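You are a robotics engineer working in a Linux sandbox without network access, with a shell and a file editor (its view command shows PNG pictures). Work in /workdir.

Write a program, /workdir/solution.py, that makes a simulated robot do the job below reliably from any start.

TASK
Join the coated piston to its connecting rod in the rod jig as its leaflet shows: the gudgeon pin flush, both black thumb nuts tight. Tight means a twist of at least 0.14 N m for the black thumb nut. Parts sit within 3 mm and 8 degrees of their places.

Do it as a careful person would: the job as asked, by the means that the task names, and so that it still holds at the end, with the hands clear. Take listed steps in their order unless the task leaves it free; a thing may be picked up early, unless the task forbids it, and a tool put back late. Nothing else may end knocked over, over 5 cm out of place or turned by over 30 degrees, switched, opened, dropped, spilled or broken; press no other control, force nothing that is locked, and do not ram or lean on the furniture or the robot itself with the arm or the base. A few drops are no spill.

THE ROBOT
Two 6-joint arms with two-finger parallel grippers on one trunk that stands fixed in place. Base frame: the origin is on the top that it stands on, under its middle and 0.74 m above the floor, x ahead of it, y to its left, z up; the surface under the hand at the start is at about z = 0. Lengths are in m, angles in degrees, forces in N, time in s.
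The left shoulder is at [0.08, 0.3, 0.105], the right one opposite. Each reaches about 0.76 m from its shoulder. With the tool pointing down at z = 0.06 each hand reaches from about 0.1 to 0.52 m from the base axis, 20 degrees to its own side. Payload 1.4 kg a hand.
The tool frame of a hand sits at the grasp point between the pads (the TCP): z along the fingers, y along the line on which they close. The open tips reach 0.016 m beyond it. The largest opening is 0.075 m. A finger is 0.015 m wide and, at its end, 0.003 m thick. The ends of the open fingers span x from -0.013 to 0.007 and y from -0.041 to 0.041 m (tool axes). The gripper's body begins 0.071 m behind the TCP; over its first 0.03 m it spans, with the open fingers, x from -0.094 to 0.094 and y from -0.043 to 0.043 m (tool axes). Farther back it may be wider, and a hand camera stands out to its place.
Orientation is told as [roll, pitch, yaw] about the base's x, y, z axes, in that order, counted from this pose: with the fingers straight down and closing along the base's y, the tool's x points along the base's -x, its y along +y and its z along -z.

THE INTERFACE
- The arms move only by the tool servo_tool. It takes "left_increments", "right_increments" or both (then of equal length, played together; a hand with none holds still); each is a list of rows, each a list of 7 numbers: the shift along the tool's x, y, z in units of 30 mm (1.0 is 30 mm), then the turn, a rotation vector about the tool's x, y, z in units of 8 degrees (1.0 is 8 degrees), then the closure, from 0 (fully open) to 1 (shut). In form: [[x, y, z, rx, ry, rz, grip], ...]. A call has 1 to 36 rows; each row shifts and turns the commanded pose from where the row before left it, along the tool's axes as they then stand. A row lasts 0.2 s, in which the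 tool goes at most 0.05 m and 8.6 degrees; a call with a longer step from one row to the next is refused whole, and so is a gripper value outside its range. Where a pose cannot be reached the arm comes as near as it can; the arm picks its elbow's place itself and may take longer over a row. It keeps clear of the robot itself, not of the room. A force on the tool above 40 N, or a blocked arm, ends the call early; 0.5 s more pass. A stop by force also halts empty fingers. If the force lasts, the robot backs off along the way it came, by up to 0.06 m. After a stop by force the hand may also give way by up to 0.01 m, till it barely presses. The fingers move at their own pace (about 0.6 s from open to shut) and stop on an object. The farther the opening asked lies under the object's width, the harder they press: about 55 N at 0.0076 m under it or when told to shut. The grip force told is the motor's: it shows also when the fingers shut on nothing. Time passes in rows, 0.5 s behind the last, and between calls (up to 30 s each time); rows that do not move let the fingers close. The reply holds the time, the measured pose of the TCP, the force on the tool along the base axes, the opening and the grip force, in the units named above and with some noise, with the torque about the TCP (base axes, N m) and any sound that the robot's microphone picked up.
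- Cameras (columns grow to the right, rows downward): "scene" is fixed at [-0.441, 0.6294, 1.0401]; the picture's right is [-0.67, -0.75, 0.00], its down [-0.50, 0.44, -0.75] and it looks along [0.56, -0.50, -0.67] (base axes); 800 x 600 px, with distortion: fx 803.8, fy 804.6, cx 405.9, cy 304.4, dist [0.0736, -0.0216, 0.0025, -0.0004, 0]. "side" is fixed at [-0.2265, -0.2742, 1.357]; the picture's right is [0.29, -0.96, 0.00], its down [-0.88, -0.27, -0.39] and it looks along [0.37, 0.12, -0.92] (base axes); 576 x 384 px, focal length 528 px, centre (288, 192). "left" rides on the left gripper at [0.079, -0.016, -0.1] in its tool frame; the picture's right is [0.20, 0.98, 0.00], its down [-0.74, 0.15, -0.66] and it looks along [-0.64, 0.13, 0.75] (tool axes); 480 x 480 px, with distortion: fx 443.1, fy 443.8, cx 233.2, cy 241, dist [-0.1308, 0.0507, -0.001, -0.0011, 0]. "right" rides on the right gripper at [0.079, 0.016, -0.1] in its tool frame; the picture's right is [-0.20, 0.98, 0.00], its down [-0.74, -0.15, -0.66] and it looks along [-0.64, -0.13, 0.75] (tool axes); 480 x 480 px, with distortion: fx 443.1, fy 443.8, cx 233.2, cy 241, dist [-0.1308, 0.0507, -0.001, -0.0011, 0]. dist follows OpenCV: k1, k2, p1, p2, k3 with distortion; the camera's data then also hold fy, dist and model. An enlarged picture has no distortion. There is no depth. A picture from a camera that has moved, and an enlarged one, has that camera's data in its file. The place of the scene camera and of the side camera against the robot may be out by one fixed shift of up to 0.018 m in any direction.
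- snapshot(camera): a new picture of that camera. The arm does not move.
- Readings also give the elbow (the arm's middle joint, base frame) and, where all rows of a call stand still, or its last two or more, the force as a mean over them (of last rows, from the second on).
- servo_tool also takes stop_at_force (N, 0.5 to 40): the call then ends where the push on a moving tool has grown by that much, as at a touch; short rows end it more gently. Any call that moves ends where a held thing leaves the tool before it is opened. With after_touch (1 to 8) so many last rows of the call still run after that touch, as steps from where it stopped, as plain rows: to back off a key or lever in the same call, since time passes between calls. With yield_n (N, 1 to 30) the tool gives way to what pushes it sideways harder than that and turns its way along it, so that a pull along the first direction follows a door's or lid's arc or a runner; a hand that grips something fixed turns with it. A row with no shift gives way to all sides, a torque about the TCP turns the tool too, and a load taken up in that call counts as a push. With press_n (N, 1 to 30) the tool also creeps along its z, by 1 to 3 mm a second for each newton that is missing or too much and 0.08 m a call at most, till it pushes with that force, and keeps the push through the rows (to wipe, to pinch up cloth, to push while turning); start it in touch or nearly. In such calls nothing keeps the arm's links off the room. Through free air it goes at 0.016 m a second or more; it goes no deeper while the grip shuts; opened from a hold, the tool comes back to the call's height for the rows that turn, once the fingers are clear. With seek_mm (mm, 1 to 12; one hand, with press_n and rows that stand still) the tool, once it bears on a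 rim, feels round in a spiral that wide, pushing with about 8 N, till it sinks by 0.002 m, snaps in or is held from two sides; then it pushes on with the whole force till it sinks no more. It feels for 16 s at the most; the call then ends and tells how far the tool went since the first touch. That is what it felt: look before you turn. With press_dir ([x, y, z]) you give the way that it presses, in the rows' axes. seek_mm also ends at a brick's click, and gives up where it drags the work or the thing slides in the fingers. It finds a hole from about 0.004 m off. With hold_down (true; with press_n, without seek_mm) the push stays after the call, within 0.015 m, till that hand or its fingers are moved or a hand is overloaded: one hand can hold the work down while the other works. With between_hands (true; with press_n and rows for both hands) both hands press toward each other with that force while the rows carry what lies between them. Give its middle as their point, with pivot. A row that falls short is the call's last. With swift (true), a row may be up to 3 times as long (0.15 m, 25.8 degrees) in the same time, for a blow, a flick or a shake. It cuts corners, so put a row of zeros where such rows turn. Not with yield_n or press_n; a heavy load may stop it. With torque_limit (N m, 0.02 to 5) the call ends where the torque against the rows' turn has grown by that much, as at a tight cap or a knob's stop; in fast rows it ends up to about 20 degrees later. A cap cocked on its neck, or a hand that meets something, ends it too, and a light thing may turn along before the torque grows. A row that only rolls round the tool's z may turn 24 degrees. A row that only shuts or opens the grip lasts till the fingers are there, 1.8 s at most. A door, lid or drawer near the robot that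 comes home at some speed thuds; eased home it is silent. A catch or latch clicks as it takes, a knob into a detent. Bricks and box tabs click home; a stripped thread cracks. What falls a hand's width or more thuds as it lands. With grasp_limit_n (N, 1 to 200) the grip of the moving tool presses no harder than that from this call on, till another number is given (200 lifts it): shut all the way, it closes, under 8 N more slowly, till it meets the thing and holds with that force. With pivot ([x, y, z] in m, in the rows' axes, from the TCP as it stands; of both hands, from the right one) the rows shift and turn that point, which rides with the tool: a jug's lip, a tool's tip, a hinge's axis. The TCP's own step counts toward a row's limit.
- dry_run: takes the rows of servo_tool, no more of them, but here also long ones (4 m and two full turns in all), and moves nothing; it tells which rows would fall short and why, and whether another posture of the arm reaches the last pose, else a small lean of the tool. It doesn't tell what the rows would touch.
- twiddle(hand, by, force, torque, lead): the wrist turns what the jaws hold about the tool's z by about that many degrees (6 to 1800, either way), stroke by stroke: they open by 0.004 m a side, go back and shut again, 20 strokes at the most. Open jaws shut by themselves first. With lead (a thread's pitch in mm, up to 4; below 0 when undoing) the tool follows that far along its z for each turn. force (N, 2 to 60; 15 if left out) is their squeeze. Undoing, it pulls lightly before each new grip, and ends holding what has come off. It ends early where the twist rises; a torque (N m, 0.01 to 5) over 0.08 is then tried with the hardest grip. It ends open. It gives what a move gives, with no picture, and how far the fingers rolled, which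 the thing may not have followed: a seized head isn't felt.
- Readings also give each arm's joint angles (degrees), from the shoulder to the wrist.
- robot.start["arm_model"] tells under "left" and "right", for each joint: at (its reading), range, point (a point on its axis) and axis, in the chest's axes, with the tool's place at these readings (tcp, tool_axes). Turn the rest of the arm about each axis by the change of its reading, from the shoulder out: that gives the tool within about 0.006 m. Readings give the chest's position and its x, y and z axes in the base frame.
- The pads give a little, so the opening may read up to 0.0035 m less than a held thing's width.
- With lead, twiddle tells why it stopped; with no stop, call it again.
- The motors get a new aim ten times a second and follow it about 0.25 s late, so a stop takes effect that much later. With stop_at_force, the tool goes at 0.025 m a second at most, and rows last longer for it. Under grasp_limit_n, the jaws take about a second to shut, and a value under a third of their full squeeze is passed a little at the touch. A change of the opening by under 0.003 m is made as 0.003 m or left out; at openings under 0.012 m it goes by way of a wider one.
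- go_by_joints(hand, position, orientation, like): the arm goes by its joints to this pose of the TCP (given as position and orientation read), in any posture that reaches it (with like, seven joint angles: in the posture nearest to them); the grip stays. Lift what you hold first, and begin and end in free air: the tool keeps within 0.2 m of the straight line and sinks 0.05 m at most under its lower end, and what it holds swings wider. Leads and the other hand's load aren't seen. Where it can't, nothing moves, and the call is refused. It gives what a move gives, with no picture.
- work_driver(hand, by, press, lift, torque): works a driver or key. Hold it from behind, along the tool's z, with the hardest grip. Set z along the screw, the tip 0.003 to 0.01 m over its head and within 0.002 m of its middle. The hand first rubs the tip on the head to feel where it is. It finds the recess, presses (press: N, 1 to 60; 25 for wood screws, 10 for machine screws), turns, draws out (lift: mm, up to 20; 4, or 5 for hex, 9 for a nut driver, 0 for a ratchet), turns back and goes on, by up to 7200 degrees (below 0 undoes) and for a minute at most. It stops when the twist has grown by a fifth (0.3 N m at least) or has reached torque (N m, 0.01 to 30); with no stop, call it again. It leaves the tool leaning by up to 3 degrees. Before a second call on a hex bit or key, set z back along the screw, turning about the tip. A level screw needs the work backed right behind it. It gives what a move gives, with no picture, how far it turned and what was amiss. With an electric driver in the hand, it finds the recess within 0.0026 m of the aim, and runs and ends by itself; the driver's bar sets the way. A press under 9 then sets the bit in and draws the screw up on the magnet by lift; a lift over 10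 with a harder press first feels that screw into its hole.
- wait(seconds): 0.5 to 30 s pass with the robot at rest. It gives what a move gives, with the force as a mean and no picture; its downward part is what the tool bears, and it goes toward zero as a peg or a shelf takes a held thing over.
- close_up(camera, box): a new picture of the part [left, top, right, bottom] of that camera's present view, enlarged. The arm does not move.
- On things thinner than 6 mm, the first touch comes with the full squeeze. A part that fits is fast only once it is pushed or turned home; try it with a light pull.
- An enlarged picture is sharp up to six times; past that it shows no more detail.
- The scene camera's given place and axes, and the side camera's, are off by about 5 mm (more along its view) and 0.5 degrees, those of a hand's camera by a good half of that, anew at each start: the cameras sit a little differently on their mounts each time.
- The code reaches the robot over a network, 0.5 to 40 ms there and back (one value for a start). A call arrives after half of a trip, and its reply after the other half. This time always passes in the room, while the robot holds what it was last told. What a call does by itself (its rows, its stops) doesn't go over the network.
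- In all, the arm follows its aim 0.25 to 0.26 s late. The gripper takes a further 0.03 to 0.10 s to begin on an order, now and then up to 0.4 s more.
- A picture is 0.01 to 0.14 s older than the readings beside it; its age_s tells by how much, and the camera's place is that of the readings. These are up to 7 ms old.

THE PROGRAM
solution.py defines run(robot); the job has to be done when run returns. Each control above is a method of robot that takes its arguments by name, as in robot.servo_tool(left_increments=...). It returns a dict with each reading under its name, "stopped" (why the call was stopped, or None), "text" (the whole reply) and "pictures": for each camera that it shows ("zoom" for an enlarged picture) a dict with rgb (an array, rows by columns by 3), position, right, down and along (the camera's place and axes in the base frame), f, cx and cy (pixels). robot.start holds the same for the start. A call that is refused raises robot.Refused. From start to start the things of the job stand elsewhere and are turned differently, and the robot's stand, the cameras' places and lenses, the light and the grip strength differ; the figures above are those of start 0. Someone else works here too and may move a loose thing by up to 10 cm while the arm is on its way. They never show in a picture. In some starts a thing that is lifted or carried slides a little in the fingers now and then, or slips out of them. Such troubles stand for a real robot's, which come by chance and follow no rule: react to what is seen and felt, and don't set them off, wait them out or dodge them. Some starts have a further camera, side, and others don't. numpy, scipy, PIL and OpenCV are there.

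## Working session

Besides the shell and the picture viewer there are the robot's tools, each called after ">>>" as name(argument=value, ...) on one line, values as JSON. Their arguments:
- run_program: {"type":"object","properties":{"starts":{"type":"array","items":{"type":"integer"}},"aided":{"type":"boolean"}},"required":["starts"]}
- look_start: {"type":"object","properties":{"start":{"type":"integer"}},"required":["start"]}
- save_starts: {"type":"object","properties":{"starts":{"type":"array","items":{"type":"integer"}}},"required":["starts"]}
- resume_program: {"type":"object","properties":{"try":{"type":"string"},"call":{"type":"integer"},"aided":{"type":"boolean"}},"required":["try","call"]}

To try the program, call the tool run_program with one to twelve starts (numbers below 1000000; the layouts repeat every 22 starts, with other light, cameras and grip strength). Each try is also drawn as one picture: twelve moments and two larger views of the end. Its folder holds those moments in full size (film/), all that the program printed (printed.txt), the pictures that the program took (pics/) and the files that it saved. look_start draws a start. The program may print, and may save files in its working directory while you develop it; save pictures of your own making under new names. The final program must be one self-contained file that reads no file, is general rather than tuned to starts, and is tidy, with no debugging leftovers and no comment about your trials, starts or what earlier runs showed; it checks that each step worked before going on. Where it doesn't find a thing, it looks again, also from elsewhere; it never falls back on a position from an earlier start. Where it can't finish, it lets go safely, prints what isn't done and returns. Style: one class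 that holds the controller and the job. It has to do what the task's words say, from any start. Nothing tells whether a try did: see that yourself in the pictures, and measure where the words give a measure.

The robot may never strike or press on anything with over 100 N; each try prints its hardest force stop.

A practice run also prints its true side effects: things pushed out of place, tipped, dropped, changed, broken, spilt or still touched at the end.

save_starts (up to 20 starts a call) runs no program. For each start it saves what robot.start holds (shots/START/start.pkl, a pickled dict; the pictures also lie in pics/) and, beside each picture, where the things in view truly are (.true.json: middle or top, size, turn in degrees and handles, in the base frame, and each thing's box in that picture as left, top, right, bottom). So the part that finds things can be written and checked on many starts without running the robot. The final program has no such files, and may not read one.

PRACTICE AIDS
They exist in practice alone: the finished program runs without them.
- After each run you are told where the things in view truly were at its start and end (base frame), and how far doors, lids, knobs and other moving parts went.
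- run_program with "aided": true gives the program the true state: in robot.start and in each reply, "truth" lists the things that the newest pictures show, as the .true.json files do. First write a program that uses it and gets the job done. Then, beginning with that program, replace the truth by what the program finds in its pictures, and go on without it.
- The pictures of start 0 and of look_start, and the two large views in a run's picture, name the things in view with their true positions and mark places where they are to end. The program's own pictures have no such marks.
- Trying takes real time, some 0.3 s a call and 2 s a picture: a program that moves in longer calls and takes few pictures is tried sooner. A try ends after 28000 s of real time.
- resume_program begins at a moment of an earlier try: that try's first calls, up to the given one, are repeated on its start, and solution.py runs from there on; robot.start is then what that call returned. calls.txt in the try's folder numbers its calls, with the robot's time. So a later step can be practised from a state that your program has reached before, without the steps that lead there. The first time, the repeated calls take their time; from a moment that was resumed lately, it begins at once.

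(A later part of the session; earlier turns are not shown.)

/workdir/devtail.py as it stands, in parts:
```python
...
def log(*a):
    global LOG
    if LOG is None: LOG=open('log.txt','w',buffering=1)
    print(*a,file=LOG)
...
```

```bash
cd /workdir && sed -n 95,242p src/b_things.py; sed -n 60,125p src/b_arm.py; sed -n 35,72p src/b_models.py
```

```text
                 play=spread((0.6, 1.3, 0.5), (1.5, 1, 2)), grips=[((0, 0, 0), EY, 30.5)]),
    cap=Record(colour='grey', alike=TWO_WAYS, rests=[UPRIGHT], rare=[ON_FACE], slack=FLAT, weight=1.1, squeeze=35,
               play=spread((0.7, 1.2, 0.5), (1.5, 0.8, 1.5)), grips=[((x, 0, z), EY, 16) for x, z in ((0, 21), (28, 11))]),
    nut=Record(colour='black', alike=ROUND_Z, rests=[UPRIGHT], rare=[OVERTURNED, ON_FACE], slack=LEANING, weight=0.1,
               squeeze=20, play=spread((0.8, 1.2, 0.7), (1.5, 1.5, 1)), grips=[((0, 0, 14), EY, 20)]))
# Poorer grips, for moving a part on the table when it is hemmed in or has fallen over.
SPARE_GRIPS = dict(cup=[((0, 0, 4), EY, 58.5)], rod=[((24, 0, 67), EY, 15.5)], pin=[((0, 0, 0), EY, 49)],
                   piston=[((0, 0, z), rest[0, :3], 51.5) for z in (5, 30) for rest in ON_SKIRT],
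                   shell=[((0, 9.4, -3), EX, 39)], spool=[((0, 13, 0), EX, 32)], cap=[((0, 0, 8), EX, 74)])
PARTS = ('cup', 'piston', 'rod', 'shell', 'shell', 'spool', 'cap', 'pin', 'nut', 'nut')


def gate(mate, contact, lead, millimetres, degrees):
    return Record(mate=mate, contact=contact * MM, lead=lead * MM, fit=spread(millimetres, degrees))


def step(name, kind, place, run, gates, drop=1, ways=(EZ,), back=BACK_OFF):
    return [Record(name=name, kind=kind, place=place, way=way, run=run * MM, drop=drop * MM, back=back,
                   gates=[Record(point=-each.lead * way @ place[:3, :3], **vars(each)) for each in gates]) for way in ways]


def above(height, aside=0):
    return frame((aside * MM, 0, height * MM))


# The leaflet's steps, each with its ways. A part's place is given in the jig's axes. It comes in along a way (the run,
# mm) and is let go the drop (mm) short of its place. At a gate, so many mm short of its place, it meets a close fit with
# a mate: there a point that leads it by so many mm has to be lined up within so many mm and degrees, in the jig's axes.
CUP_SEAT = PLATE + 0.4
SMALL_END = CUP_SEAT + CUP_FLOOR + BORE
BIG_END = SMALL_END + ROD_LENGTH
STUD_GATE = gate('rod', STUD_LENGTH - CAP_BLOCK, 0, (0.4, 0.4, 0.8), (2, 2, 6))
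STEPS = [step('cup', 'cup', above(CUP_SEAT), 101, [gate('jig', 2.7, 0, (0.4, 0.4, 0.8), (0.8, 0.8, 6))], 0.3),
         step('piston', 'piston', above(CUP_SEAT + CUP_FLOOR), 99, [gate('cup', 11.5, 0, (0.5, 0.5, 0.8), 0.9)]),
         step('rod', 'rod', above(SMALL_END), 50,
              [gate('piston', 22.7, 11, (1.2, 0.4, 0.8), 1.1), gate('jig', 10.3, -52, (0.4, 0.7, 0.8), 0.8),
               gate('piston', 3.3, 11, (2.5, 0.35, 0.8), (1, 1.5, 2))]),
         step('gudgeon pin', 'pin', above(SMALL_END), 65,
              [gate('piston', 48.2, 24.3, (0.6, 1, 0.6), (0.9, 6, 0.9))], 20, (EY, -EY)),
         step('lower shell', 'shell', above(BIG_END - 0.5), 56, [gate('rod', 10.8, 10, (1, 0.3, 0.8), (1, 1.5, 0.7))]),
         step('journal', 'spool', above(BIG_END - 1), 52, [gate('lower shell', 8.8, 0, (1, 0.35, 0.8), (0.9, 6, 0.9))]),
         step('upper shell', 'shell', above(BIG_END - 0.4) @ OVERTURNED, 38,
              [gate('journal', 8, 0, (1, 0.35, 0.8), (1, 1.5, 0.9))], 4),
         step('cap', 'cap', above(BIG_END), 42,
              [gate('rod', STUD_LENGTH, 0, (0.35, 0.35, 0.8), (0.8, 0.6, 0.5)),
               gate('upper shell', 8.7, 0, (0.8, 0.35, 0.8), (1.2, 1, 1))], 4),
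         step('near nut', 'nut', above(BIG_END + CAP_BLOCK, -STUD), 19, [STUD_GATE], 7, back=6 * MM),
         step('far nut', 'nut', above(BIG_END + CAP_BLOCK, STUD), 19, [STUD_GATE], 7, back=6 * MM)]

# The mates that tell only where they are, and whose turn they share. The bearing's parts are centred on the rod before
# they are let go, so that their plays don't add up.
GUIDES = dict(cup='jig', shell='rod', spool='rod')
CENTRING = Record(mate='rod', contact=0, point=np.zeros(3), fit=spread((2, 0.25, 2), (2, 6, 2)))
PUSH_GATE = Record(mate='piston', point=np.zeros(3), fit=spread((1, 0.4, 1), 3))
FLUSH, PUSH_OPENING = 0.8 * MM, 11.5 * MM
SHOVE, HARDEST_SHOVE = 2, 10
NUT_OPENING, NUT_SQUEEZE, THREAD_START, STROKES, TIGHT = 30 * MM, 35, 5 * MM, 40, 0.25
ATTEMPTS, LEAN = 6, 14
HOVER, ENTERED = 1.5 * MM, 1.2 * MM
NUDGES = [np.array(signs) * size for size in (1.5, 3)
          for signs in ((0, 0, 0), (0, 0, 0), (1, 1, 1), (-1, -1, -1), (1, -1, -1), (-1, 1, 1))]


def on_table(shape, turn, spot=(0, 0), height=0.0):
    """The pose of a shape that lies in some turn with its middle over a spot."""
    middle = carry(turn, shape.middle)
    return frame((spot[0] - middle[0], spot[1] - middle[1], height - carry(turn, shape.points)[:, 2].min())) @ turn


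def nearest_up(kind, rests, pose):
    """Of the directions of a part that point up in some rests, the one that does so most nearly in a pose."""
    ups = np.concatenate([(rest @ KINDS[kind].alike)[:, 2, :3] for rest in rests]) @ pose[:3, :3].T
    return ups[np.argmax(ups[:, 2])]


def tipped(kind, pose, rests, most):
    """A part's pose on the table, tipped toward the nearest of some rests by some degrees at most."""
    shape, up = SHAPES[kind], nearest_up(kind, rests, pose)
    turn = turned(np.cross(up, EZ) / (np.hypot(*up[:2]) + 1e-9), min(angle_between(up, EZ), most))
    return on_table(shape, turn @ frame(axes=pose[:3, :3]), carry(pose, shape.middle), carry(pose, shape.points)[:, 2].min())


def pinch_width(shape, tool):
    """The opening at which the fingers meet a shape, with 2 mm to spare round them."""
    x, y, z = carry(inverse(tool), cloud(shape, 2 * MM)).T
    depth, back, front = (np.array(FINGER)[::-1, :3] * MM).T
    inside = np.min([x - np.interp(z, depth, back), np.interp(z, depth, front) - x, depth[-1] - z], axis=0)
    return 2 * np.abs(y[inside > -2 * MM]).max() if z.min() > -0.055 else np.inf


@cache
def grasps(kind, spare=False):
    """The ways to hold a kind of part: the tool's poses in its axes, the widths and how good each hold is."""
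    found, tried = [], set()
    grips = [(*grip, 0) for grip in KINDS[kind].grips] + [(*grip, 4) for grip in SPARE_GRIPS.get(kind, []) * spare]
    for (point, line, width, penalty), side in product(grips, (1, -1)):
        y = side * unit(np.array(line, float))
        level = frame(np.array(point) * MM, np.c_[np.cross(y, -EZ), y, -EZ])
        for tilt in range(0, 360, 5):
            centred = level @ turned(EY, tilt)
            alike = [tuple(each.ravel()) for each in (KINDS[kind].alike @ centred).round(4)]
            if alike[0] in tried:
                continue
            tried.update(alike)
            for bite, back in product((2, 3.5, 5, 7, 11), (0, 3)):
                tool = centred @ frame((back * MM, 0, (bite - FINGER[0][0]) * MM))
                pinch = pinch_width(SHAPES[kind], tool)
                if pinch < (width + 3) * MM:
                    merit = np.interp(bite, (2, 5, 11), (2, 6, 7)) + 0.05 * back * (bite - 4) - penalty
                    found.append((tool, pinch, merit))
    return Record(**dict(zip(('tools', 'widths', 'merits'), map(np.array, zip(*found)))))


def nut_grasp(tilt):
    """The tool's pose in a nut's axes, with the fingers on all of its knurl and tilted about the line between them."""
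    return frame((0, 0, 14 * MM), DOWN) @ turned(EY, tilt) @ frame((4 * MM, 0, (6 - FINGER[0][0]) * MM))


NUT_TILTS = np.arange(-25, 26, 5)
NUT_GRASPS = Record(tools=np.array([nut_grasp(tilt) for tilt in NUT_TILTS]), widths=np.full(len(NUT_TILTS), 20 * MM),
                    merits=6 - np.abs(NUT_TILTS) / 10)


def setting_grasps(kind):
    return NUT_GRASPS if kind == 'nut' else grasps(kind)


@cache
def pushes():
    """The ways in which the fingertips can stand against the pin's end, astride its hole, in the form of grasps."""
    tips, found = body_points(hand_bodies(np.eye(4), PUSH_OPENING)[:2], MM), []
    for slant, side in product(range(0, 75, 5), (90, -90)):
        tool = turned(EX, 90 + slant) @ turned(EZ, side)
        _, y, z = carry(tool, tips).T
        found.append((frame((0, 24.8 * MM - y.min(), -z[y < y.min() + 0.3 * MM].mean())) @ tool, PUSH_OPENING, 6 - slant / 30))
    return Record(**dict(zip(('tools', 'widths', 'merits'), map(np.array, zip(*found)))))


# What else stands on the bench: the leaflet and the tray, and in the jig's axes the trolley, the wall and other work.
LEAFLET = mesh(prism([(0, 0), (147, 258), (149, 258), (2, 0)], -206, 206))
LEAFLET_ROOM = mesh(prism([(-8, 0), (139, 262), (155, 262), (8, 0)], -213, 213))
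TRAY_HEIGHT = 7
TRAY = mesh(block(-35.2, 35.2, -100.6, 100.6, 0, TRAY_HEIGHT))
FURNITURE = mesh(block(-400, 380, -700, -345, -20, 155), block(-60, 90, -530, -450, 0, 205),
                 block(-450, -310, -560, -420, 0, 420), block(370, 380, -600, 750, 0, 600),
                 block(-130, 175, 345, 600, 0, 50), prism([(175, 0), (370, 0), (323, 260)], 350, 750))
LEAFLET_ZONE = mesh(prism([(175, 0), (370, 0), (323, 260)], -350, 350))
WORK_AREA = mesh(block(-280, 290, -345, 335, 0, 45))
    x, y, z = np.moveaxis(flange[..., :3, 3], -1, 0)
    turn = np.arctan2(y, x)
    cos, sin = np.cos(turn)[..., None], np.sin(turn)[..., None]
    ahead = cos * flange[..., 0, :3] + sin * flange[..., 1, :3]
    aside = cos * flange[..., 1, :3] - sin * flange[..., 0, :3]
    pitch = np.arctan2(-flange[..., 2, 0], ahead[..., 0])
    out = np.hypot(x, y) - SHOULDER[0] - WRIST[0] * np.cos(pitch)
    up = z - SHOULDER[2] + WRIST[0] * np.sin(pitch)
    upper, fore, span = UPPER_ARM[2], np.linalg.norm(FOREARM), np.hypot(out, up)
    with np.errstate(invalid='ignore'):
        shoulder = np.arctan2(out, up) - np.arccos((span ** 2 + upper ** 2 - fore ** 2) / (2 * span * upper))
    slope = np.arctan2(upper * np.cos(shoulder) - up, out - upper * np.sin(shoulder))
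    slope += np.arctan2(FOREARM[2], FOREARM[0])
    return np.stack([turn, shoulder, slope - shoulder, pitch - slope, np.arcsin(np.clip(aside[..., 0], -1, 1)),
                     np.arctan2(-aside[..., 2], aside[..., 1])], axis=-1)


def joint_margin(joints):
    """Degrees to the nearest end of a joint's range; a stretched elbow counts as one."""
    margins = np.minimum(joints - JOINT_LOW, JOINT_HIGH - joints) / DEG
    return np.nan_to_num(np.minimum(margins.min(-1), joints[..., 2] / DEG + 60), nan=-99)


def joint_effects(base, joints, point):
    """How a point of the hand moves and turns for each joint: a column of six for each."""
    frames = link_frames(base, joints)
    axes = np.array([frames[k][:3, JOINT_AXES[k]] for k in range(6)])
    return np.c_[np.cross(axes, point - np.array([each[:3, 3] for each in frames[:6]])), axes].T


def read_tool(readings, hand):
    axes = Rotation.from_euler('xyz', readings[hand + '_orientation'], degrees=True).as_matrix()
    return frame(readings[hand + '_position'], axes @ DOWN)


def read_joints(readings, hand):
    """The joint angles that agree best with their own rounded readings and with those of the tool's pose."""
    side = 1 if hand == 'right' else -1
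    joints = (np.delete(readings[hand + '_joint angles'], 2) - [0, 0, 90, 0, 90, 0]) * [side, 1, 1, 1, -side, side] * DEG
    tool, noise = forward(ARM_BASE[hand], joints), spread(0.1, 0.04)
    effects = joint_effects(ARM_BASE[hand], joints, tool[:3, 3]) / noise[:, None]
    gap = gap_at(tool[:3, 3], tool, read_tool(readings, hand)) / noise
    return joints + np.linalg.solve(effects.T @ effects + np.eye(6) / (0.032 * DEG) ** 2, effects.T @ gap)


def steadiest_move(effects, gap):
    """The move that closes a gap, given in tolerances, with those joints whose jumps disturb it least."""
    options = effects * JOINT_SETS[:, None]
    normal = options.swapaxes(1, 2) @ options + np.eye(6) / (4 * DEG) ** 2
    moves = np.linalg.solve(normal, options.swapaxes(1, 2) @ gap[:, None])
    left = np.linalg.norm(gap - (options @ moves)[..., 0], axis=1)
    noise = JOINT_SETS * (JUMPS + 0.25 * np.abs(moves[..., 0])) * np.linalg.norm(effects, axis=0)
    return moves[np.argmin(np.sum(noise ** 2, axis=1) + left ** 2 + 100 * np.maximum(left - 0.7, 0)), :, 0]


def backed(tools, length):
    """Tool poses drawn back: straight up, unless they lean far."""
    moved = np.array(tools)
    moved[..., :3, 3] += length * np.where(tools[..., 2:3, 2] < -0.89, EZ, -tools[..., :3, 2])
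    return moved


def joint_steps(start, goal, length):
    """Joint angles from start to goal, in steps that move the hand by about a length."""
    count = int(np.abs((goal - start) * LEVERS).sum() / length) + 1
    return np.linspace(start, goal, count + 1)[1:]

MAST = mesh(tube(0, 52, 0, 65, sides=16), tube(0, 40, 65, 130, sides=12),
            hull([(x - 0.35 * z, y, z + 100) for x in (-25, 25) for y in (-25, 25) for z in (0, 600)]))
BASE_PLATE = mesh(block(-37, 37, -100, 100, 0, 5))
LINK_POINTS = {k: surface_points(LINKS[k], 22 * MM) for k in (1, 2, 3, 4)}
LINK_POINTS[1] = LINK_POINTS[1][LINK_POINTS[1][:, 2] > 0.06]


def cloud(shape, spacing):
    if spacing not in shape.clouds:
        shape.clouds[spacing] = surface_points(shape, spacing)
    return shape.clouds[spacing]


def body_points(bodies, spacing):
    """Surface points of (mesh, pose) bodies; large meshes get them farther apart."""
    return np.concatenate([carry(pose, cloud(shape, max(spacing, min(shape.radius / 50, 12 * MM)))) for shape, pose in bodies])


def distance_field(points, limit):
    """A function that tells how far any points are from the nearest of these, divided by a caution, up to a limit."""
    tree = cKDTree(points, balanced_tree=False)

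    @cache
    def cells_near(reach):
        low, near = points.min(0) - 2.5 * reach, np.zeros((np.ptp(points, axis=0) / reach).astype(int) + 6, bool)
        near[tuple(((points - low) / reach).astype(int).T)] = True
        return low, maximum_filter(near, 3)

    def distances(others, caution=1):
        reach = caution * limit
        low, near = cells_near(reach)
        cells = np.moveaxis(((others - low) / reach).astype(int), -1, 0)
        close, found = near.ravel()[np.ravel_multi_index(cells, near.shape, mode='clip')], np.full(others.shape[:-1], reach)
        found[close] = np.minimum(tree.query(others[close], distance_upper_bound=reach)[0], reach)
        return found / caution

    return distances
```

```bash
cd /workdir && sed -n 1,95p src/b_things.py | cut -c1-170; sed -n 1,30p src/b_arm.py
```

```text
# ---------------------------------------------------------------- the things of the job

PLATE, CUP_FLOOR, BORE, ROD_LENGTH, CAP_BLOCK = 8.4, 2.25, 29.35, 73.35, 15.7
STUD, STUD_LENGTH = 28.0, 29.3


def jig_mesh():
    solids = [block(-74.35, 74.35, -59.45, 59.45, 0, PLATE), tube(29.4, 33.9, PLATE, PLATE + 3.1, sides=48)]
    for a in (1, -1):
        solids.append(block(a * 37.8, a * 48.75, -13.35, 13.35, PLATE, PLATE + 93.75))
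        for b in (1, -1):
            lip = [(8.45, 76.2), (13.35, 76.2), (13.35, 94.15), (10.75, 94.15), (8.45, 90.1)]
            solids += [prism([(b * y, PLATE + z) for y, z in lip], a * 33.05, a * 37.8, 'x'),
                       tube(2, 4.9, PLATE, PLATE + 2, at=(a * 62.85, b * 47.85, 0), sides=16)]
    return mesh(*solids)


def piston_mesh():
    profile = [(0, 0), *((25.8, z) for z in (0, 18.25, 20.5, 38.45, 41.15, 45.7)), (23.8, 45.7), (21, 40), (21, 8), (0, 8)]
    points, faces = lathe(profile, sides=48)
    flat = np.isin(np.arange(len(points)) % len(profile), (3, 4))
    points[flat, 1] = np.clip(points[flat, 1], -23.85 * MM, 23.85 * MM)
    solids = [(points, faces)]
    solids += [tube(24.8, 25.82, *groove, sides=48) for groove in ((6.4, 7.8), (11.2, 12.35), (15.45, 17.15))]
    for a in (1, -1):
        solids += [block(-12.7, 12.7, a * 8.25, a * 19.8, 8, 40.45),
                   tube(0, 8.4, a * 8.2, a * 23.9, axis='y', at=(0, 0, BORE))]
    return mesh(*solids)


def rod_mesh():
    solids = [tube(8.55, 11.6, -7.65, 7.65, axis='y'), prism([(-5.75, 9.9), (5.75, 9.9), (11, 52.5), (-11, 52.5)], -1, 1),
              tube(16.65, 23, -7.85, 7.85, axis='y', at=(0, 0, ROD_LENGTH), arc=(180, 360))]
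    for a in (1, -1):
        solids += [prism([(a * 6.75, 8.4), (a * 12.05, 52.5), (a * 9.05, 52.5), (a * 3.85, 9.4)], -5.65, 5.65),
                   block(a * 17.45, a * 36.65, -7.7, 7.7, ROD_LENGTH - 21.4, ROD_LENGTH - 0.05),
                   tube(0, 2.5, ROD_LENGTH - 1, ROD_LENGTH + STUD_LENGTH, at=(a * STUD, 0, 0), sides=16)]
    return mesh(*solids)


def cap_mesh():
    solids = [tube(16.85, 22.3, -7.9, 7.9, axis='y', arc=(0, 180))]
    for a in (1, -1):
        solids += [block(a * 20.5, a * 36.9, -7.75, 7.75, 0.05, CAP_BLOCK),
                   tube(0, 3.05, 1, CAP_BLOCK + 0.05, at=(a * STUD, 0, 0), sides=16)]
    return mesh(*solids)


def flanged(inner, outer, rim, inside, outside):
    return [(inner, -outside), (rim, -outside), (rim, -inside), (outer, -inside),
            (outer, inside), (rim, inside), (rim, outside), (inner, outside)]


JIG = jig_mesh()
POSTS = mesh(block(33, 50, -14, 14, 0, 104), block(-50, -33, -14, 14, 0, 104))
SHAPES = dict(
    cup=mesh(lathe([(0, 0), (29, 0), (29, 13.75), (26.55, 13.75), (26.55, CUP_FLOOR), (0, CUP_FLOOR)], sides=48)),
    piston=piston_mesh(),
    rod=rod_mesh(),
    pin=mesh(lathe([(4.6, -24.3), (6.85, -24.3), (8, -22.8), (8, 22.8), (6.85, 24.3), (4.6, 24.3)], axis='y'), gloss=2.5),
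    shell=mesh(lathe(flanged(13.8, 16.45, 19.5, 8.4, 10.4), axis='y', arc=(180, 360))),
    spool=mesh(lathe(flanged(0, 13.6, 16.05, 11.1, 15.25), axis='y')),
    cap=cap_mesh(),
    nut=mesh(lathe([(2.8, 0), (5.05, 0), (5.05, 8.65), (9.95, 8.65), (9.95, 18.55), (9.1, 19.6), (2.8, 19.6)])))

UPRIGHT, OVERTURNED, ON_FACE = np.eye(4), turned(EY, 180), turned(EX, 90)
ON_EDGE, ON_SKIRT = turned(EY, 65), [ON_FACE @ turned(EZ, roll) for roll in range(0, 180, 30)]
FLAT, LEANING = np.array([0.01, 0.01, 0.01, 0.03, 0.03, 0.2]), np.array([0.01, 0.01, 0.01, 0.2, 0.2, 0.2])

# The turns that leave a part the same.
TWO_WAYS = np.array([UPRIGHT, turned(EZ, 180)])
ROUND_Z = np.array([turned(EZ, angle) for angle in range(0, 360, 15)])
ROUND_Y = np.array([way @ turned(EY, angle) for way in TWO_WAYS for angle in range(0, 360, 10)])

# For each kind of part: its colour, its symmetry, the turns that it usually and rarely lies in, how flat it lies, its
# weight and the squeeze that it is held with (N), its play when in place, and where it can be held: a point (mm), the
# fingers' line and the width.
KINDS = dict(
    cup=Record(colour='red', alike=ROUND_Z, rests=[UPRIGHT], rare=[OVERTURNED, ON_FACE], slack=FLAT, weight=0.1, squeeze=10,
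               play=spread((0.3, 0.3, 0.2), (0.15, 0.15, 1)), grips=[((0, 0, 12), EY, 58.5)]),
    piston=Record(colour='grey', alike=TWO_WAYS, rests=[UPRIGHT], rare=[OVERTURNED, *ON_SKIRT], slack=FLAT, weight=1.2, squeeze=30,
                  play=spread((0.8, 0.8, 0.3), (0.2, 0.2, 3)),
                  grips=[((0, 0, 41.6), (x, 1, 0), 51.5) for x in (-0.6, 0, 0.6)]),
    rod=Record(colour='grey', alike=TWO_WAYS, rests=[ON_FACE], rare=[ON_EDGE], slack=FLAT, weight=2.1, squeeze=50,
               play=spread((0.7, 0.9, 0.4), (1, 0.6, 1.5)),
               grips=[((0, 0, z), EX, 23) for z in (30, 36, 41.5)] + [((0, 0, 91), EX, 61.5)]),
    pin=Record(colour='white', alike=ROUND_Y, rests=[UPRIGHT], rare=[ON_FACE], slack=LEANING, weight=0.5, squeeze=40,
               play=spread((0.8, 1.5, 0.4), (0.6, 1, 2)), grips=[((0, 18, 0), EX, 16)]),
    shell=Record(colour='copper', alike=TWO_WAYS, rests=[UPRIGHT, OVERTURNED], rare=[ON_FACE], slack=LEANING, weight=0.1,
                 squeeze=14, play=spread((0.6, 1.2, 0.5), (1.5, 3, 2)),
                 grips=[((x, 0, z), EY, 21) for x, z in ((0, -18), (9, -15), (15.5, -7))]),
    spool=Record(colour='white', alike=ROUND_Y, rests=[UPRIGHT], rare=[ON_FACE], slack=LEANING, weight=0.3, squeeze=14,
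                 play=spread((0.6, 1.3, 0.5), (1.5, 1, 2)), grips=[((0, 0, 0), EY, 30.5)]),


# ---------------------------------------------------------------- the arms

HANDS = ('left', 'right')
OTHER = {'left': 'right', 'right': 'left'}
WIDEST = 0.075
ARM_BASE = {'left': frame((0.06, 0.3, 0)), 'right': frame((0.06, -0.3, 0))}
SHOULDER, UPPER_ARM, FOREARM, WRIST = np.array([[20, 0, 105], [0, 0, 264], [245, 0, 60], [74, 0, 0]]) * MM
FLANGE_TO_TOOL = frame((166.3 * MM, 0, -44 * MM), rotation(90 * DEG * EY))
JOINT_AXES = (2, 1, 1, 1, 2, 0)
JOINT_LOW = np.array([-147, -87, -87, -88, -87, -117]) * DEG
JOINT_HIGH = np.array([147, 117, 84, 88, 87, 117]) * DEG
LEVERS = np.array([0.35, 0.4, 0.35, 0.25, 0.18, 0.13])

# The joints' friction: how far they trail when they move, how large a pulse breaks them loose (the first and the last
# rebound from pulses), how much of the excess they then go and how unevenly. The first joint has some backlash, which
# a slight push keeps on one side.
LAG = np.array([0.4, 1.05, 1.0, 0.7, 0.6, 0.55]) * DEG
BREAKS = np.array([0, 1.45, 1.3, 0.9, 0.7, 0]) * DEG
PULSE_GAIN = 0.45
JUMPS = np.array([0.25, 0.17, 0.17, 0.12, 0.06, 0.4]) * DEG
BACKLASH = np.array([0.15, 0, 0, 0, 0, 0]) * DEG
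PRELOAD = np.array([0.2, 0, 0, 0, 0, 0]) * DEG
MOST_SAG = np.array([0.9, 1, 1.2, 1.5, 1, 1]) * DEG
STIFFNESS = np.array([80, 80, 80, 12, 12, 12])
JOINT_SETS = np.array(list(product((0, 1), repeat=6)))[1:]

BACK_OFF, LIFT, PICK_GAP, RELEASE_GAP = np.array([45, 40, 5, 3]) * MM
ROOMS = np.array([2, 1.2, 0.7]) * MM
```

```bash
cd /workdir && cat devtail.py dev8.py; cat t43.py; cat ctx.sh
```

```text
import pickle,time,os,sys,traceback,io,glob,json
np.set_printoptions(precision=2,suppress=True,linewidth=180)
ALLMESH=[MAST,PALM,FINGERS[-1],FINGERS[1],*LINKS,*CAMERA_BODY.values(),JIG,*SHAPES.values(),POSTS,BASE_PLATE,LEAFLET,TRAY,FURNITURE,LEAFLET_ZONE,WORK_AREA,LEAFLET_ROOM]
MESHID={id(m):i for i,m in enumerate(ALLMESH)}
class PK(pickle.Pickler):
    def persistent_id(s,o): return MESHID.get(id(o))
class UK(pickle.Unpickler):
    def persistent_load(s,i): return ALLMESH[i]
class Proxy:
    def __init__(s,r,n=0): s.r=r; s.n=n; s.start=r.start; s.Refused=r.Refused; s.log=[]
    def __getattr__(s,k):
        f=getattr(s.r,k)
        def g(*a,**kw):
            s.n+=1; return f(*a,**kw)
        return g
LOG=None
def log(*a):
    global LOG
    if LOG is None: LOG=open('log.txt','w',buffering=1)
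    print(*a,file=LOG)
def fmt(t): return '['+' '.join('%5.2f'%x for x in t[:3]*1e3)+' |'+' '.join('%5.2f'%x for x in t[3:]/DEG)+']'
class Dev(PistonJob):
    npic=0; step=None; gate=None; pulses=[]; keep=True
    def picture(s,camera,around=None,size=None):
        s.flush(); v=super().picture(camera,around,size); Dev.npic+=1; v.n=Dev.npic; s.last=v; v.drawn=[]; return v
    def flush(s):
        v=getattr(s,'last',None)
        if v is None or not Dev.keep: return
        d=dict(png=cv2.imencode('.jpg',v.rgb,[1,97])[1],**{k:getattr(v,k) for k in('focal','centre','size','pose','camera','screens','drawn','n')},things=s.things() if s.jig.pose is not None else [])
        os.makedirs('v',exist_ok=True); PK(open('v/%03d.pkl'%v.n,'wb')).dump(d); s.last=None
    def sight(s,view,thing,*a):
        before=inverse(view.pose)@thing.pose; LAST.clear(); r=super().sight(view,thing,*a)
        if r is not None:
            f=max(LAST,key=lambda f:f.score); view.drawn.append((thing.kind,r,f.score,thing.shape,inverse(view.pose)@thing.pose if r else inverse(view.pose)@f.move@thing.pose))
            s.marks=getattr(s,'marks','')+' %s%s %.0f/%d %.1f'%('' if r else '!',thing.kind[:3]+'*'*(len(LAST)>1),f.score*100,f.count,np.linalg.norm(f.twist*FINE_WEIGHTS)*1e3)
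        return r
    def look_at(s,camera,part,others=()):
        s.marks=''; r=super().look_at(camera,part,others); t=''
        if s.step is not None and np.linalg.norm(part.pose[:3,3]-s.seat(s.step)[:3,3])<.12 and (part.pose[2,3]>.011):
            g=s.gate or s.step.gates[-1]; S=s.seat(s.step,0,g.mate); R=S[:3,:3]@s.step.place[:3,:3].T
            t=-gap_at(carry(part.pose,g.point),part.pose,S); t=fmt(np.r_[R.T@(carry(part.pose,g.point)-carry(S,g.point)),R.T@t[3:]])
        log('  #%d %s'%(Dev.npic,camera[0]),t,s.marks); return r
    def settle(s,hand,goal,point,tol,*o):
        n=s.robot.n; a=gap_at(point,s.tool(hand),goal); r=super().settle(hand,goal,point,tol,*o)
        log('  settle',r,s.robot.n-n,'%.1f ->'%(np.linalg.norm(a*FINE_WEIGHTS)*1e3),fmt(gap_at(point,s.tool(hand),goal)),'F',s.readings[hand+'_force']); return r
    def play(s,hand,aims,**o):
        arm=s.arms[hand]; b=arm.read; c=arm.command; br=arm.breaks.copy(); r=super().play(hand,aims,**o)
        if not r and 'torque_limit' not in o: log('  STOPPED',hand,s.readings['stopped'],[k for k in s.readings if 'reach' in k])
        Dev.pulses.append((hand,b,c,np.array(aims[-4:]),len(aims),arm.read,br,s.readings[hand+'_joint angles'],arm.load and arm.load.kind,s.readings[hand+'_force'],s.readings[hand+'_moment'])); return r
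    def set_grip(s,hand,o,**k):
        super().set_grip(hand,o,**k); log('  grip',hand,'%.1f -> %.1f'%(o*1e3,s.arms[hand].opening*1e3),s.readings[hand+'_grasp_force'])
    def pick(s,p):
        s.step=getattr(p.stops[1],'step',None); s.gate=s.step and s.step.gates[0]
        log('PICK',p.part.kind,s.step.name if s.step else 'RELAY',p.hand,'%.1f'%p.rating,'at',p.part.pose[:3,3]*1e3,'tilts',[int(angle_between((st.pose@g)[:3,2],-EZ)) for st,g in zip(p.stops,p.tools)],'tcp',p.tools[1][:3,3]*1e3,'z',p.tools[1][:3,2],'x',p.tools[1][:3,0],'way',s.step and s.step.way,'cpu %.0f'%time.process_time()); return super().pick(p)
    def post_watcher(s,hand,tools,part,pose,gate):
        s.gate=gate; r=super().post_watcher(hand,tools,part,pose,gate); o=OTHER[hand]
        e=s.jig.pose[:3,:3].T@((s.tool(o)@s.arms[o].mount)[:3,3]-carry(pose,gate.point))
        log(' watcher',r,'az %.0f el %.0f d %.0f'%(np.degrees(np.arctan2(e[1],e[0])),np.degrees(np.arctan2(e[2],np.hypot(*e[:2]))),np.linalg.norm(e)*1e3)); return r
    def thread(s,hand,step,gate,free): log(' thread',gate.mate,gate.contact*1e3); r=super().thread(hand,step,gate,free); log(' through'); return r
    def shift(s,hand,goal,length=4*MM,free=True,push=0):
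        r=super().shift(hand,goal,length,free,push)
        if np.any(push): log('  SHOVE',push/DEG,'left',fmt(gap_at(goal[:3,3],s.tool(hand),goal)),'F',s.readings[hand+'_force'])
        return r
    def push(s,hand,part,step,stance,beyond):
        log(' PUSH',hand,'gap %.1f beyond %.1f'%(s.gap(part,step,PUSH_GATE)*1e3,beyond*1e3),'z',(s.seat(step)@stance)[:3,2]); super().push(hand,part,step,stance,beyond); log(' pushed',s.state())
    def state(s):
        t=''
        for n,p in s.placed.items():
            if n!='jig': L=inverse(s.jig.pose)@p.pose; t+='\n     %-12s'%n+fmt(np.r_[L[:3,3]-p.place[:3,3],rotation_vector(L@inverse(p.place))])
        return t
    def move_aside(s,parts,plan):
        log('ASIDE for',plan.part.kind); r=super().move_aside(parts,plan); log('aside',r); return r
    def open_up(s,part,holds,stops):
        t=time.process_time(); r=super().open_up(part,holds,stops); log(' open_up',part.kind,r and '%s %.1f'%(r.hand,r.rating),'room %.1f'%(stops[0].room*1e3),'%.0fs'%(time.process_time()-t)); return r
    def regroup(s,ways): 
        log('REGROUP',ways[0].name)
        try: super().regroup(ways)
        except Exception: log('TROUBLE in regroup',traceback.format_exc()[-400:]); raise
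        log('regrouped; missing',[p.kind for p in s.missing()])
    def attempt(s,ways):
        try: super().attempt(ways)
        except Trouble as e: log('TROUBLE',e); raise
        except Exception: log('TROUBLE',traceback.format_exc()); raise
    def plan_stroke(s,part,step):
        h,t=super().plan_stroke(part,step); s.step=step; s.gate=step.gates[0]; log('STROKE PLAN',h,len(t)*6,'tilt %.0f'%angle_between(t[0,:3,2],-EZ),'q',backward(s.arms[h].base,s.seat(step)@t[[0,len(t)//2,-1]]).ravel()/DEG); return h,t
    def turn_nut(s,hand,tools):
        r=super().turn_nut(hand,tools); log('TURN',r); return r
    def glide(s,hand,path,free=True,push=0,**o):
        r=super().glide(hand,path,free,push,**o)
        if o: R=s.readings; log('  stroke',r,R['stopped'],'q',R[hand+'_joint angles'],'lag',(path[-1]-s.joints(hand))/DEG,'F',R[hand+'_force'],'M',R[hand+'_moment'],'w',R[hand+'_grip_width'],[l for l in R['text'].split('\n') if 'sound' in l.lower() or 'heard' in l.lower()])
        return r
    def identify(s,camera,part,*a):
        FITS.clear(); r=super().identify(camera,part,*a); b=FITS[0]
        log('  ident',part.kind,r,'#%d'%Dev.npic,'score %.2f shown %.2f colour %.2f around %.2f'%(b.score,b.shown,b.colour,b.around),b.pose[:3,3]*1e3); return r
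    def save(s,name):
        s.flush(); d={k:v for k,v in vars(s).items() if k not in('robot','readings','last','mishaps')}
        PK(open('ck_%s.pkl'%name.replace(' ','_'),'wb')).dump(dict(job=d,n=s.robot.n,npic=Dev.npic)); log('CHECKPOINT',name,'call',s.robot.n,'t',s.readings['time_s'],'cpu %.0f'%time.process_time())
    @classmethod
    def load(c,robot,path):
        d=UK(open(path,'rb')).load(); s=c.__new__(c); vars(s).update(d['job']); s.robot=Proxy(robot,d['n']); Dev.npic=d['npic']
        for a in s.arms.values():
            if not hasattr(a,'sag'): a.sag=np.zeros(6); a.sides=np.zeros(6); a.breaks=np.array([BREAKS,BREAKS])
        s.patch(); s.note(robot.start); return s
    def patch(s):
        s.step=s.gate=None
        for a in s.arms.values(): a.failures=[]
        if not hasattr(s.jig,'biases'):
            for t in [s.jig,*s.parts]: t.place=None; t.biases={h: Record(slot=s.allot([1]*6),value=np.zeros(6),sight=EZ,count=1) for h in HANDS}
            for n,p in s.placed.items():
                if n!='jig': p.place=[x[0].place for x in STEPS if x[0].name==n][0]; s.jostle(p,0)
        for n,p in s.placed.items(): p.place=np.eye(4) if n=='jig' else [x[0].place for x in STEPS if x[0].name==n][0]
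LAST=[]; _locate=locate
def locate(*a):
    r=_locate(*a); LAST.append(r); return r
FITS=[]; _part_fit=part_fit
def part_fit(*a):
    r=_part_fit(*a); FITS.append(r); return r
def guarded(f):
    def run(robot):
        box=[]
        try: f(robot,box)
        except Exception: log(traceback.format_exc()); print(traceback.format_exc()[-600:])
        if box: box[0].flush()
        pickle.dump(Dev.pulses,open('pulses.pkl','wb')); print('cpu %.0f'%time.process_time())
    return run
class Dev8(Dev):
    def survey(s):
        super().survey(); log('missing',[p.kind for p in s.missing()],list(s.room),s.room['leaflet'][0] is LEAFLET_ROOM); s.save('survey')
    def do(s,ways):
        ok=super().do(ways); log('STEP',ways[0].name,ok,'t',s.readings['time_s'],s.state()); s.save(ways[0].name); return ok
    def go_over(s,ways): s.step=ways[0]; s.gate=None; log('GOOVER'); return super().go_over(ways)
@guarded
def run(robot,box):
    j=Dev8(Proxy(robot)); box.append(j); j.run()
from off import *
solution.LOG=open('/dev/null','w')
for x in sys.argv[1:]:
    run,st=map(int,x.split(':')); j=ck(run,st,'survey'); j.errand=None; out=[]; t0=time.time()
    for a in j.arms.values(): a.read=PARKED.copy()
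    if j.room["leaflet"][0] is LEAFLET: j.room["leaflet"]=(LEAFLET_ROOM,j.room["leaflet"][1])
    def pick(p): out.append('%s%s %s%.0f'%(p.part.kind,'' if p.stops[1].step else '~',p.hand[0],p.rating)+''.join('(%.1f)'%(s.room*1e3) for s in p.stops if s.room<ROOMS[0])); j.arms[p.hand].load=None; j.errand=p
    def put_down(h,pose): q=j.errand.part; q.pose=tipped(q.kind,pose,KINDS[q.kind].rests+KINDS[q.kind].rare,28)
    j.pick=pick; j.put_down=put_down
    for ways in STEPS:
        try: p=j.fetch(ways); q=p.part
        except Trouble as e: out.append('!!'+str(e)); q=(j.loose(ways[0].kind) or [p for p in j.missing() if p.kind==ways[0].kind])[0]
        q.pose=j.seat(ways[0])
        if q.kind=='pin':
          for step in ways:
            stop=j.jig_stop(step,3*MM); stop.move,stop.back,stop.gap=stop.move*.032/step.run,0,0
            p=j.open_up(q,pushes(),[stop]); out.append('push '+(p and '%s%.0f'%(p.hand[0],p.rating) or '!!'))
        q.place=ways[0].place; j.placed[ways[0].name]=q
    print(x,', '.join(out),'%.0fs'%(time.time()-t0),flush=True)
#!/bin/bash
# ctx.sh RUN START PATTERN NTH BEFORE AFTER
f=runs/$(printf %03d $1)_start$2/log.txt
n=$(grep -n -E "$3" $f | sed -n "${4}p" | cut -d: -f1)
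sed -n "$((n-$5)),$((n+$6))p" $f | grep -v "^     " | sed -E "s/ (${DROP:-cup|xxx}) [0-9]+\/[0-9]+ [0-9.]+//g" | cut -c1-${W:-170}
```

```bash
cd /workdir && cat > t86.py <<'E'
import re,glob,sys,collections
C=collections.Counter(); ex=collections.defaultdict(list)
for f in sorted(glob.glob('runs/%s_start*/log.txt'%sys.argv[1])):
    for l in open(f):
        if l.startswith('  #'):
            m=re.findall(r' (!?)([a-z]{3})\*? (\d+)/(\d+)',l)
            if not m: continue
            mates=m[:-1]; bad=sum(x[0]=='!' for x in mates); good=len(mates)-bad
            C[(bad,good)]+=1
            if bad>good or bad>=2: ex[f.split('_')[1].split('/')[0]].append(l.split()[0]+'(%d/%d)'%(bad,good))
print(sorted(C.items()))
for k,v in ex.items(): print(k,' '.join(v))
E
python t86.py 028; sed -n '/^def locate/,/^def /p' src/c_vision.py src/c_find.py; grep -n "ARM_DOUBT" -A3 src/b_arm.py src/c_*.py | head -12; head -16 src/a_geom.py
```

```text
[((0, 0), 468), ((0, 1), 962), ((0, 2), 596), ((0, 3), 826), ((0, 4), 699), ((0, 5), 417), ((0, 6), 340), ((0, 7), 68), ((0, 8), 17), ((0, 9), 5), ((1, 1), 8), ((1, 2), 8), ((1, 3), 16), ((1, 4), 39), ((1, 5), 11), ((1, 6), 22), ((1, 7), 5), ((2, 0), 1), ((2, 1), 4), ((2, 2), 1), ((2, 3), 3), ((2, 4), 1), ((2, 5), 2), ((3, 0), 1), ((3, 1), 4), ((3, 2), 3), ((3, 3), 3), ((3, 5), 1), ((4, 0), 5), ((4, 1), 3), ((4, 2), 6), ((4, 3), 1), ((4, 4), 1), ((5, 0), 2), ((5, 1), 4), ((5, 2), 1), ((5, 3), 1)]
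start1 #385(2/3) #386(3/1) #388(3/1) #390(2/2) #392(3/1)
start14 #446(5/1) #448(3/2) #450(3/2) #456(4/2) #458(4/2) #460(3/3) #462(4/1) #464(5/1) #466(4/2) #468(5/1) #470(5/1) #472(4/2) #474(4/2) #476(3/3) #584(2/3) #601(3/2)
start16 #449(2/5) #471(2/5)
start19 #441(3/5) #443(4/4) #445(5/3)
start3 #469(4/3) #471(5/2)
start4 #359(2/4) #405(2/1) #407(4/0) #411(2/1) #413(4/1) #415(4/1) #417(4/0) #419(4/0) #421(4/0) #423(4/0)
start5 #513(3/1) #535(2/1) #537(2/1) #539(5/0) #541(3/0) #543(2/0) #545(5/0) #601(2/3) #635(3/3) #637(4/2)
def locate(view, shape, pose, screens, prior, slack, rng):
    """Fits a shape whose pose has a covariance, starting from as many guesses as some slack calls for."""
    pivot = frame(carry(pose, shape.middle))
    scale = pixels_per_metre(view, pivot[:3, 3])
    shift, turn = slack[:3].max(), np.linalg.norm(slack[3:]) * shape.radius
    starts = [np.eye(4)]
    if max(shift, turn) * scale > 3:
        twists = [np.zeros(6), *rng.multivariate_normal(np.zeros(6), prior, int(min(turn * scale, 40)))]
        poses = [pivot @ twist_pose(twist) @ inverse(pivot) @ pose for twist in twists]
        starts += [each.pose @ inverse(pose) for each in search(view, shape, poses, screens, 2 * slack, 3 * shift, 4)[:2]]
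    fits = [fit([view], [(shape, pose)], screens, pivot, prior, (7, 4, 3), start, 4) for start in starts]
    return max(fits, key=lambda each: each.score - 0.002 * each.twist @ np.linalg.solve(prior, each.twist))


def colour_match(view, likeness, shape, pose, known):
src/b_arm.py:34:ARM_DOUBT = np.r_[np.array([2, 1, 1, 4, 1.5, 1.5]) * DEG, [0.25 * DEG] * 6, 0.02, 0.02, 0.001, [0.4 * MM] * 3, [0.3 * DEG] * 3]
src/b_arm.py-35-PARKED = np.array([0, -15, -5, 80, 0, 0]) * DEG
src/b_arm.py-36-
src/b_arm.py-37-
from functools import cache
from itertools import chain, islice, product
from types import SimpleNamespace as Record

import cv2
import numpy as np
from scipy.linalg import block_diag
from scipy.ndimage import maximum_filter
from scipy.sparse.csgraph import dijkstra
from scipy.spatial import ConvexHull, cKDTree
from scipy.spatial.transform import Rotation

MM = 1e-3
DEG = np.pi / 180
EX, EY, EZ = np.eye(3)
DOWN = np.diag([-1.0, 1.0, -1.0])
```

```bash
cd /workdir && grep -E "ident|TROUBLE|REGROUP|regrouped|PICK pin|missing" runs/028_start7/log.txt | cut -c1-130 | awk '/PICK pin/{p=1} p' | grep -v "False.*score 0.[0-2]" | head -50; echo; cat runs/02[678]_start*/log.txt | grep "ident.*True" | awk '{k=$2; s=$6; sh=$8; n[k]++; if(s>0.55&&sh>0.9) st[k]++; else w[k]=w[k]" "s"/"sh} END{for(k in n) print k,n[k],st[k],w[k]}'
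```

```text
PICK pin gudgeon pin right 19.4 at [ 334.15 -243.85    8.58] tilts [1, 30] tcp [-5.15 18.    8.92] z [ 0.5   0.   -0.87] x [ 0. -1
TROUBLE the pin is not in the hand
REGROUP gudgeon pin
  ident pin False #153 score 0.30 shown 0.99 colour 0.30 around 0.03 [ 316.33 -103.92   -2.75]
  ident pin False #154 score 0.45 shown 0.74 colour 0.74 around 0.19 [215.89 -83.44   8.37]
  ident pin True #170 score 0.52 shown 0.78 colour 0.43 around 0.04 [255.11  -1.56  10.66]
regrouped; missing []
PICK pin gudgeon pin right 18.8 at [255.41  -2.03  11.84] tilts [19, 50] tcp [-7.77 19.79  6.52] z [ 0.75 -0.17 -0.63] x [-0.13 -0
TROUBLE the pin is not where it was
REGROUP gudgeon pin
regrouped; missing ['pin']
TROUBLE a pin was not found
REGROUP gudgeon pin
  ident pin False #205 score 0.36 shown 0.70 colour 0.89 around 0.04 [395.67  41.72   0.76]
  ident pin False #206 score 0.38 shown 0.69 colour 0.88 around 0.03 [395.73  41.41   1.34]
  ident pin False #213 score 0.42 shown 1.00 colour 0.33 around 0.30 [ 623.65 -225.12   17.33]
  ident pin False #221 score 0.30 shown 1.00 colour 0.91 around 0.48 [ 537.13 -259.81  -55.31]
  ident pin False #228 score 0.45 shown 0.98 colour 0.98 around 0.97 [491.07 -25.65   4.8 ]
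  ident pin False #229 score 0.38 shown 0.96 colour 0.99 around 0.48 [478.56  -0.61  16.66]
regrouped; missing ['pin']
TROUBLE a pin was not found
REGROUP gudgeon pin
  ident pin True #234 score 0.51 shown 0.73 colour 0.69 around 0.15 [256.45 -19.12  41.68]
regrouped; missing []
PICK pin gudgeon pin left 16.3 at [247.96 -11.15  20.92] tilts [28, 30] tcp [ -5.15 -15.     8.92] z [ 0.5  -0.   -0.87] x [ 0.  1
TROUBLE the pin is not where it was
REGROUP gudgeon pin
  ident pin False #242 score 0.38 shown 1.00 colour 0.98 around 0.51 [476.44  22.53  24.87]
  ident pin False #243 score 0.37 shown 1.00 colour 0.96 around 0.50 [484.07   0.21   6.21]
  ident pin False #252 score 0.39 shown 0.99 colour 0.53 around 0.37 [ 634.7  -234.19   12.59]
  ident pin False #253 score 0.30 shown 1.00 colour 0.60 around 0.28 [ 629.65 -245.04   16.27]
  ident pin False #255 score 0.35 shown 0.74 colour 0.99 around 0.57 [ 542.48 -103.33    8.64]
  ident pin True #257 score 0.50 shown 0.77 colour 0.56 around 0.00 [399.6   44.42  -2.08]
regrouped; missing []
PICK pin gudgeon pin right 10.1 at [392.56  37.73  10.16] tilts [39, 33] tcp [-6.42 21.44 11.13] z [ 0.48 -0.26 -0.84] x [-0.13 -0
TROUBLE the pin is not in the hand

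rod 35 19  0.64/0.77 0.62/0.88 0.54/1.00 0.61/0.83 0.65/0.79 0.66/0.70 0.58/0.71 0.62/0.80 0.65/0.75 0.59/0.70 0.60/0.90 0.60/0.88 0.57/0.83 0.62/0.87 0.55/1.00 0.60/0.89
cap 32 28  0.45/1.00 0.62/0.75 0.62/0.73 0.68/0.83
nut 68 63  0.78/0.89 0.77/0.75 0.54/0.89 0.55/0.87 0.61/0.82
piston 31 15  0.56/0.79 0.70/0.85 0.55/1.00 0.53/1.00 0.52/0.93 0.54/1.00 0.71/0.74 0.70/0.85 0.54/1.00 0.65/0.81 0.54/1.00 0.72/0.73 0.60/0.89 0.57/0.80 0.56/0.75 0.70/0.83
spool 31 26  0.76/0.88 0.70/0.84 0.68/0.83 0.66/0.83 0.74/0.82
pin 35 30  0.47/1.00 0.53/1.00 0.52/0.78 0.51/0.73 0.50/0.77
shell 68 55  0.84/0.83 0.70/0.73 0.67/0.70 0.51/0.97 0.74/0.86 0.77/0.88 0.83/0.84 0.74/0.85 0.79/0.81 0.79/0.81 0.75/0.87 0.69/0.74 0.79/0.76
cup 31 26  0.74/0.85 0.59/0.71 0.73/0.78 0.69/0.70 0.59/0.75
```

```bash
cd /workdir && sed -n '/^def colour_match/,$p' src/c_find.py; grep -n "LEAST_SCORE =" src/*
```

```text
def colour_match(view, likeness, shape, pose, known):
    """Of a shape in a view: the share that shows, how much it has a colour, and how much its surroundings have."""
    inside = silhouette(view, [(shape, pose)])
    around = widened(inside, 5 * MM * pixels_per_metre(view, carry(pose, shape.middle))) & ~widened(inside, 1.5)
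    spots = project(view, carry(pose, shape.points))
    framed = ((spots > 0) & (spots < view.size)).all(1).mean()
    shown = inside & ~known
    return (framed * shown.sum() / (inside.sum() + 1), likeness[shown].sum() / (shown.sum() + 1),
            likeness[around & ~known].sum() / (around.sum() + 1))


def lying_poses(kind, rests, spot):
    """The poses, unlike each other, that a part can have at a spot of the table."""
    poses = []
    for rest in rests:
        spins = np.isclose((rest @ KINDS[kind].alike @ inverse(rest))[:, 2, 2], 1).sum()
        poses += [on_table(SHAPES[kind], turned(EZ, yaw) @ rest, spot) for yaw in range(0, 360 // spins, 15)]
    return poses


def lowered(eye, shape, pose, floor=0.0):
    """Slides a part along the line from an eye till it touches a floor."""
    ray = carry(pose, shape.middle) - eye
    return frame(ray / ray[2] * (floor - carry(pose, shape.points)[:, 2].min())) @ pose


def part_fit(view, kind, poses, slack, reach, keep):
    """The best fit of a kind of part to a prepared view, with how much of it shows and how its colour agrees."""
    shape, likeness = SHAPES[kind], view.colours[KINDS[kind].colour]
    fits = search(view, shape, poses, [], slack, reach, keep)
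    for result in fits:
        result.shown, result.colour, result.around = colour_match(view, likeness, shape, result.pose, view.known)
        usual = nearest_up(kind, KINDS[kind].rests, result.pose)[2] > 0.8
        result.merit = result.score * np.sqrt(result.shown) * (result.colour - result.around + 0.3) * (0.8 + 0.2 * usual)
    return max(fits, key=lambda each: each.merit)


def standing_out(view, scale):
    """How much each pixel differs in brightness from those about 15 mm round it."""
    light = cv2.resize(view.rgb.mean(2).astype(np.uint8), None, fx=500 / scale, fy=500 / scale, interpolation=cv2.INTER_AREA)
    usual = cv2.resize(cv2.medianBlur(light, 17), view.rgb.shape[1::-1])
    differs = ramp(np.abs(hues(view)[..., 2] - np.log(usual + 8.0)), 0.06, 0.16).astype(np.float32)
    return cv2.morphologyEx(differs, cv2.MORPH_CLOSE, np.ones((int(scale * 4 * MM) | 1,) * 2))
src/c_vision.py:7:LEAST_SCORE = 0.45
```

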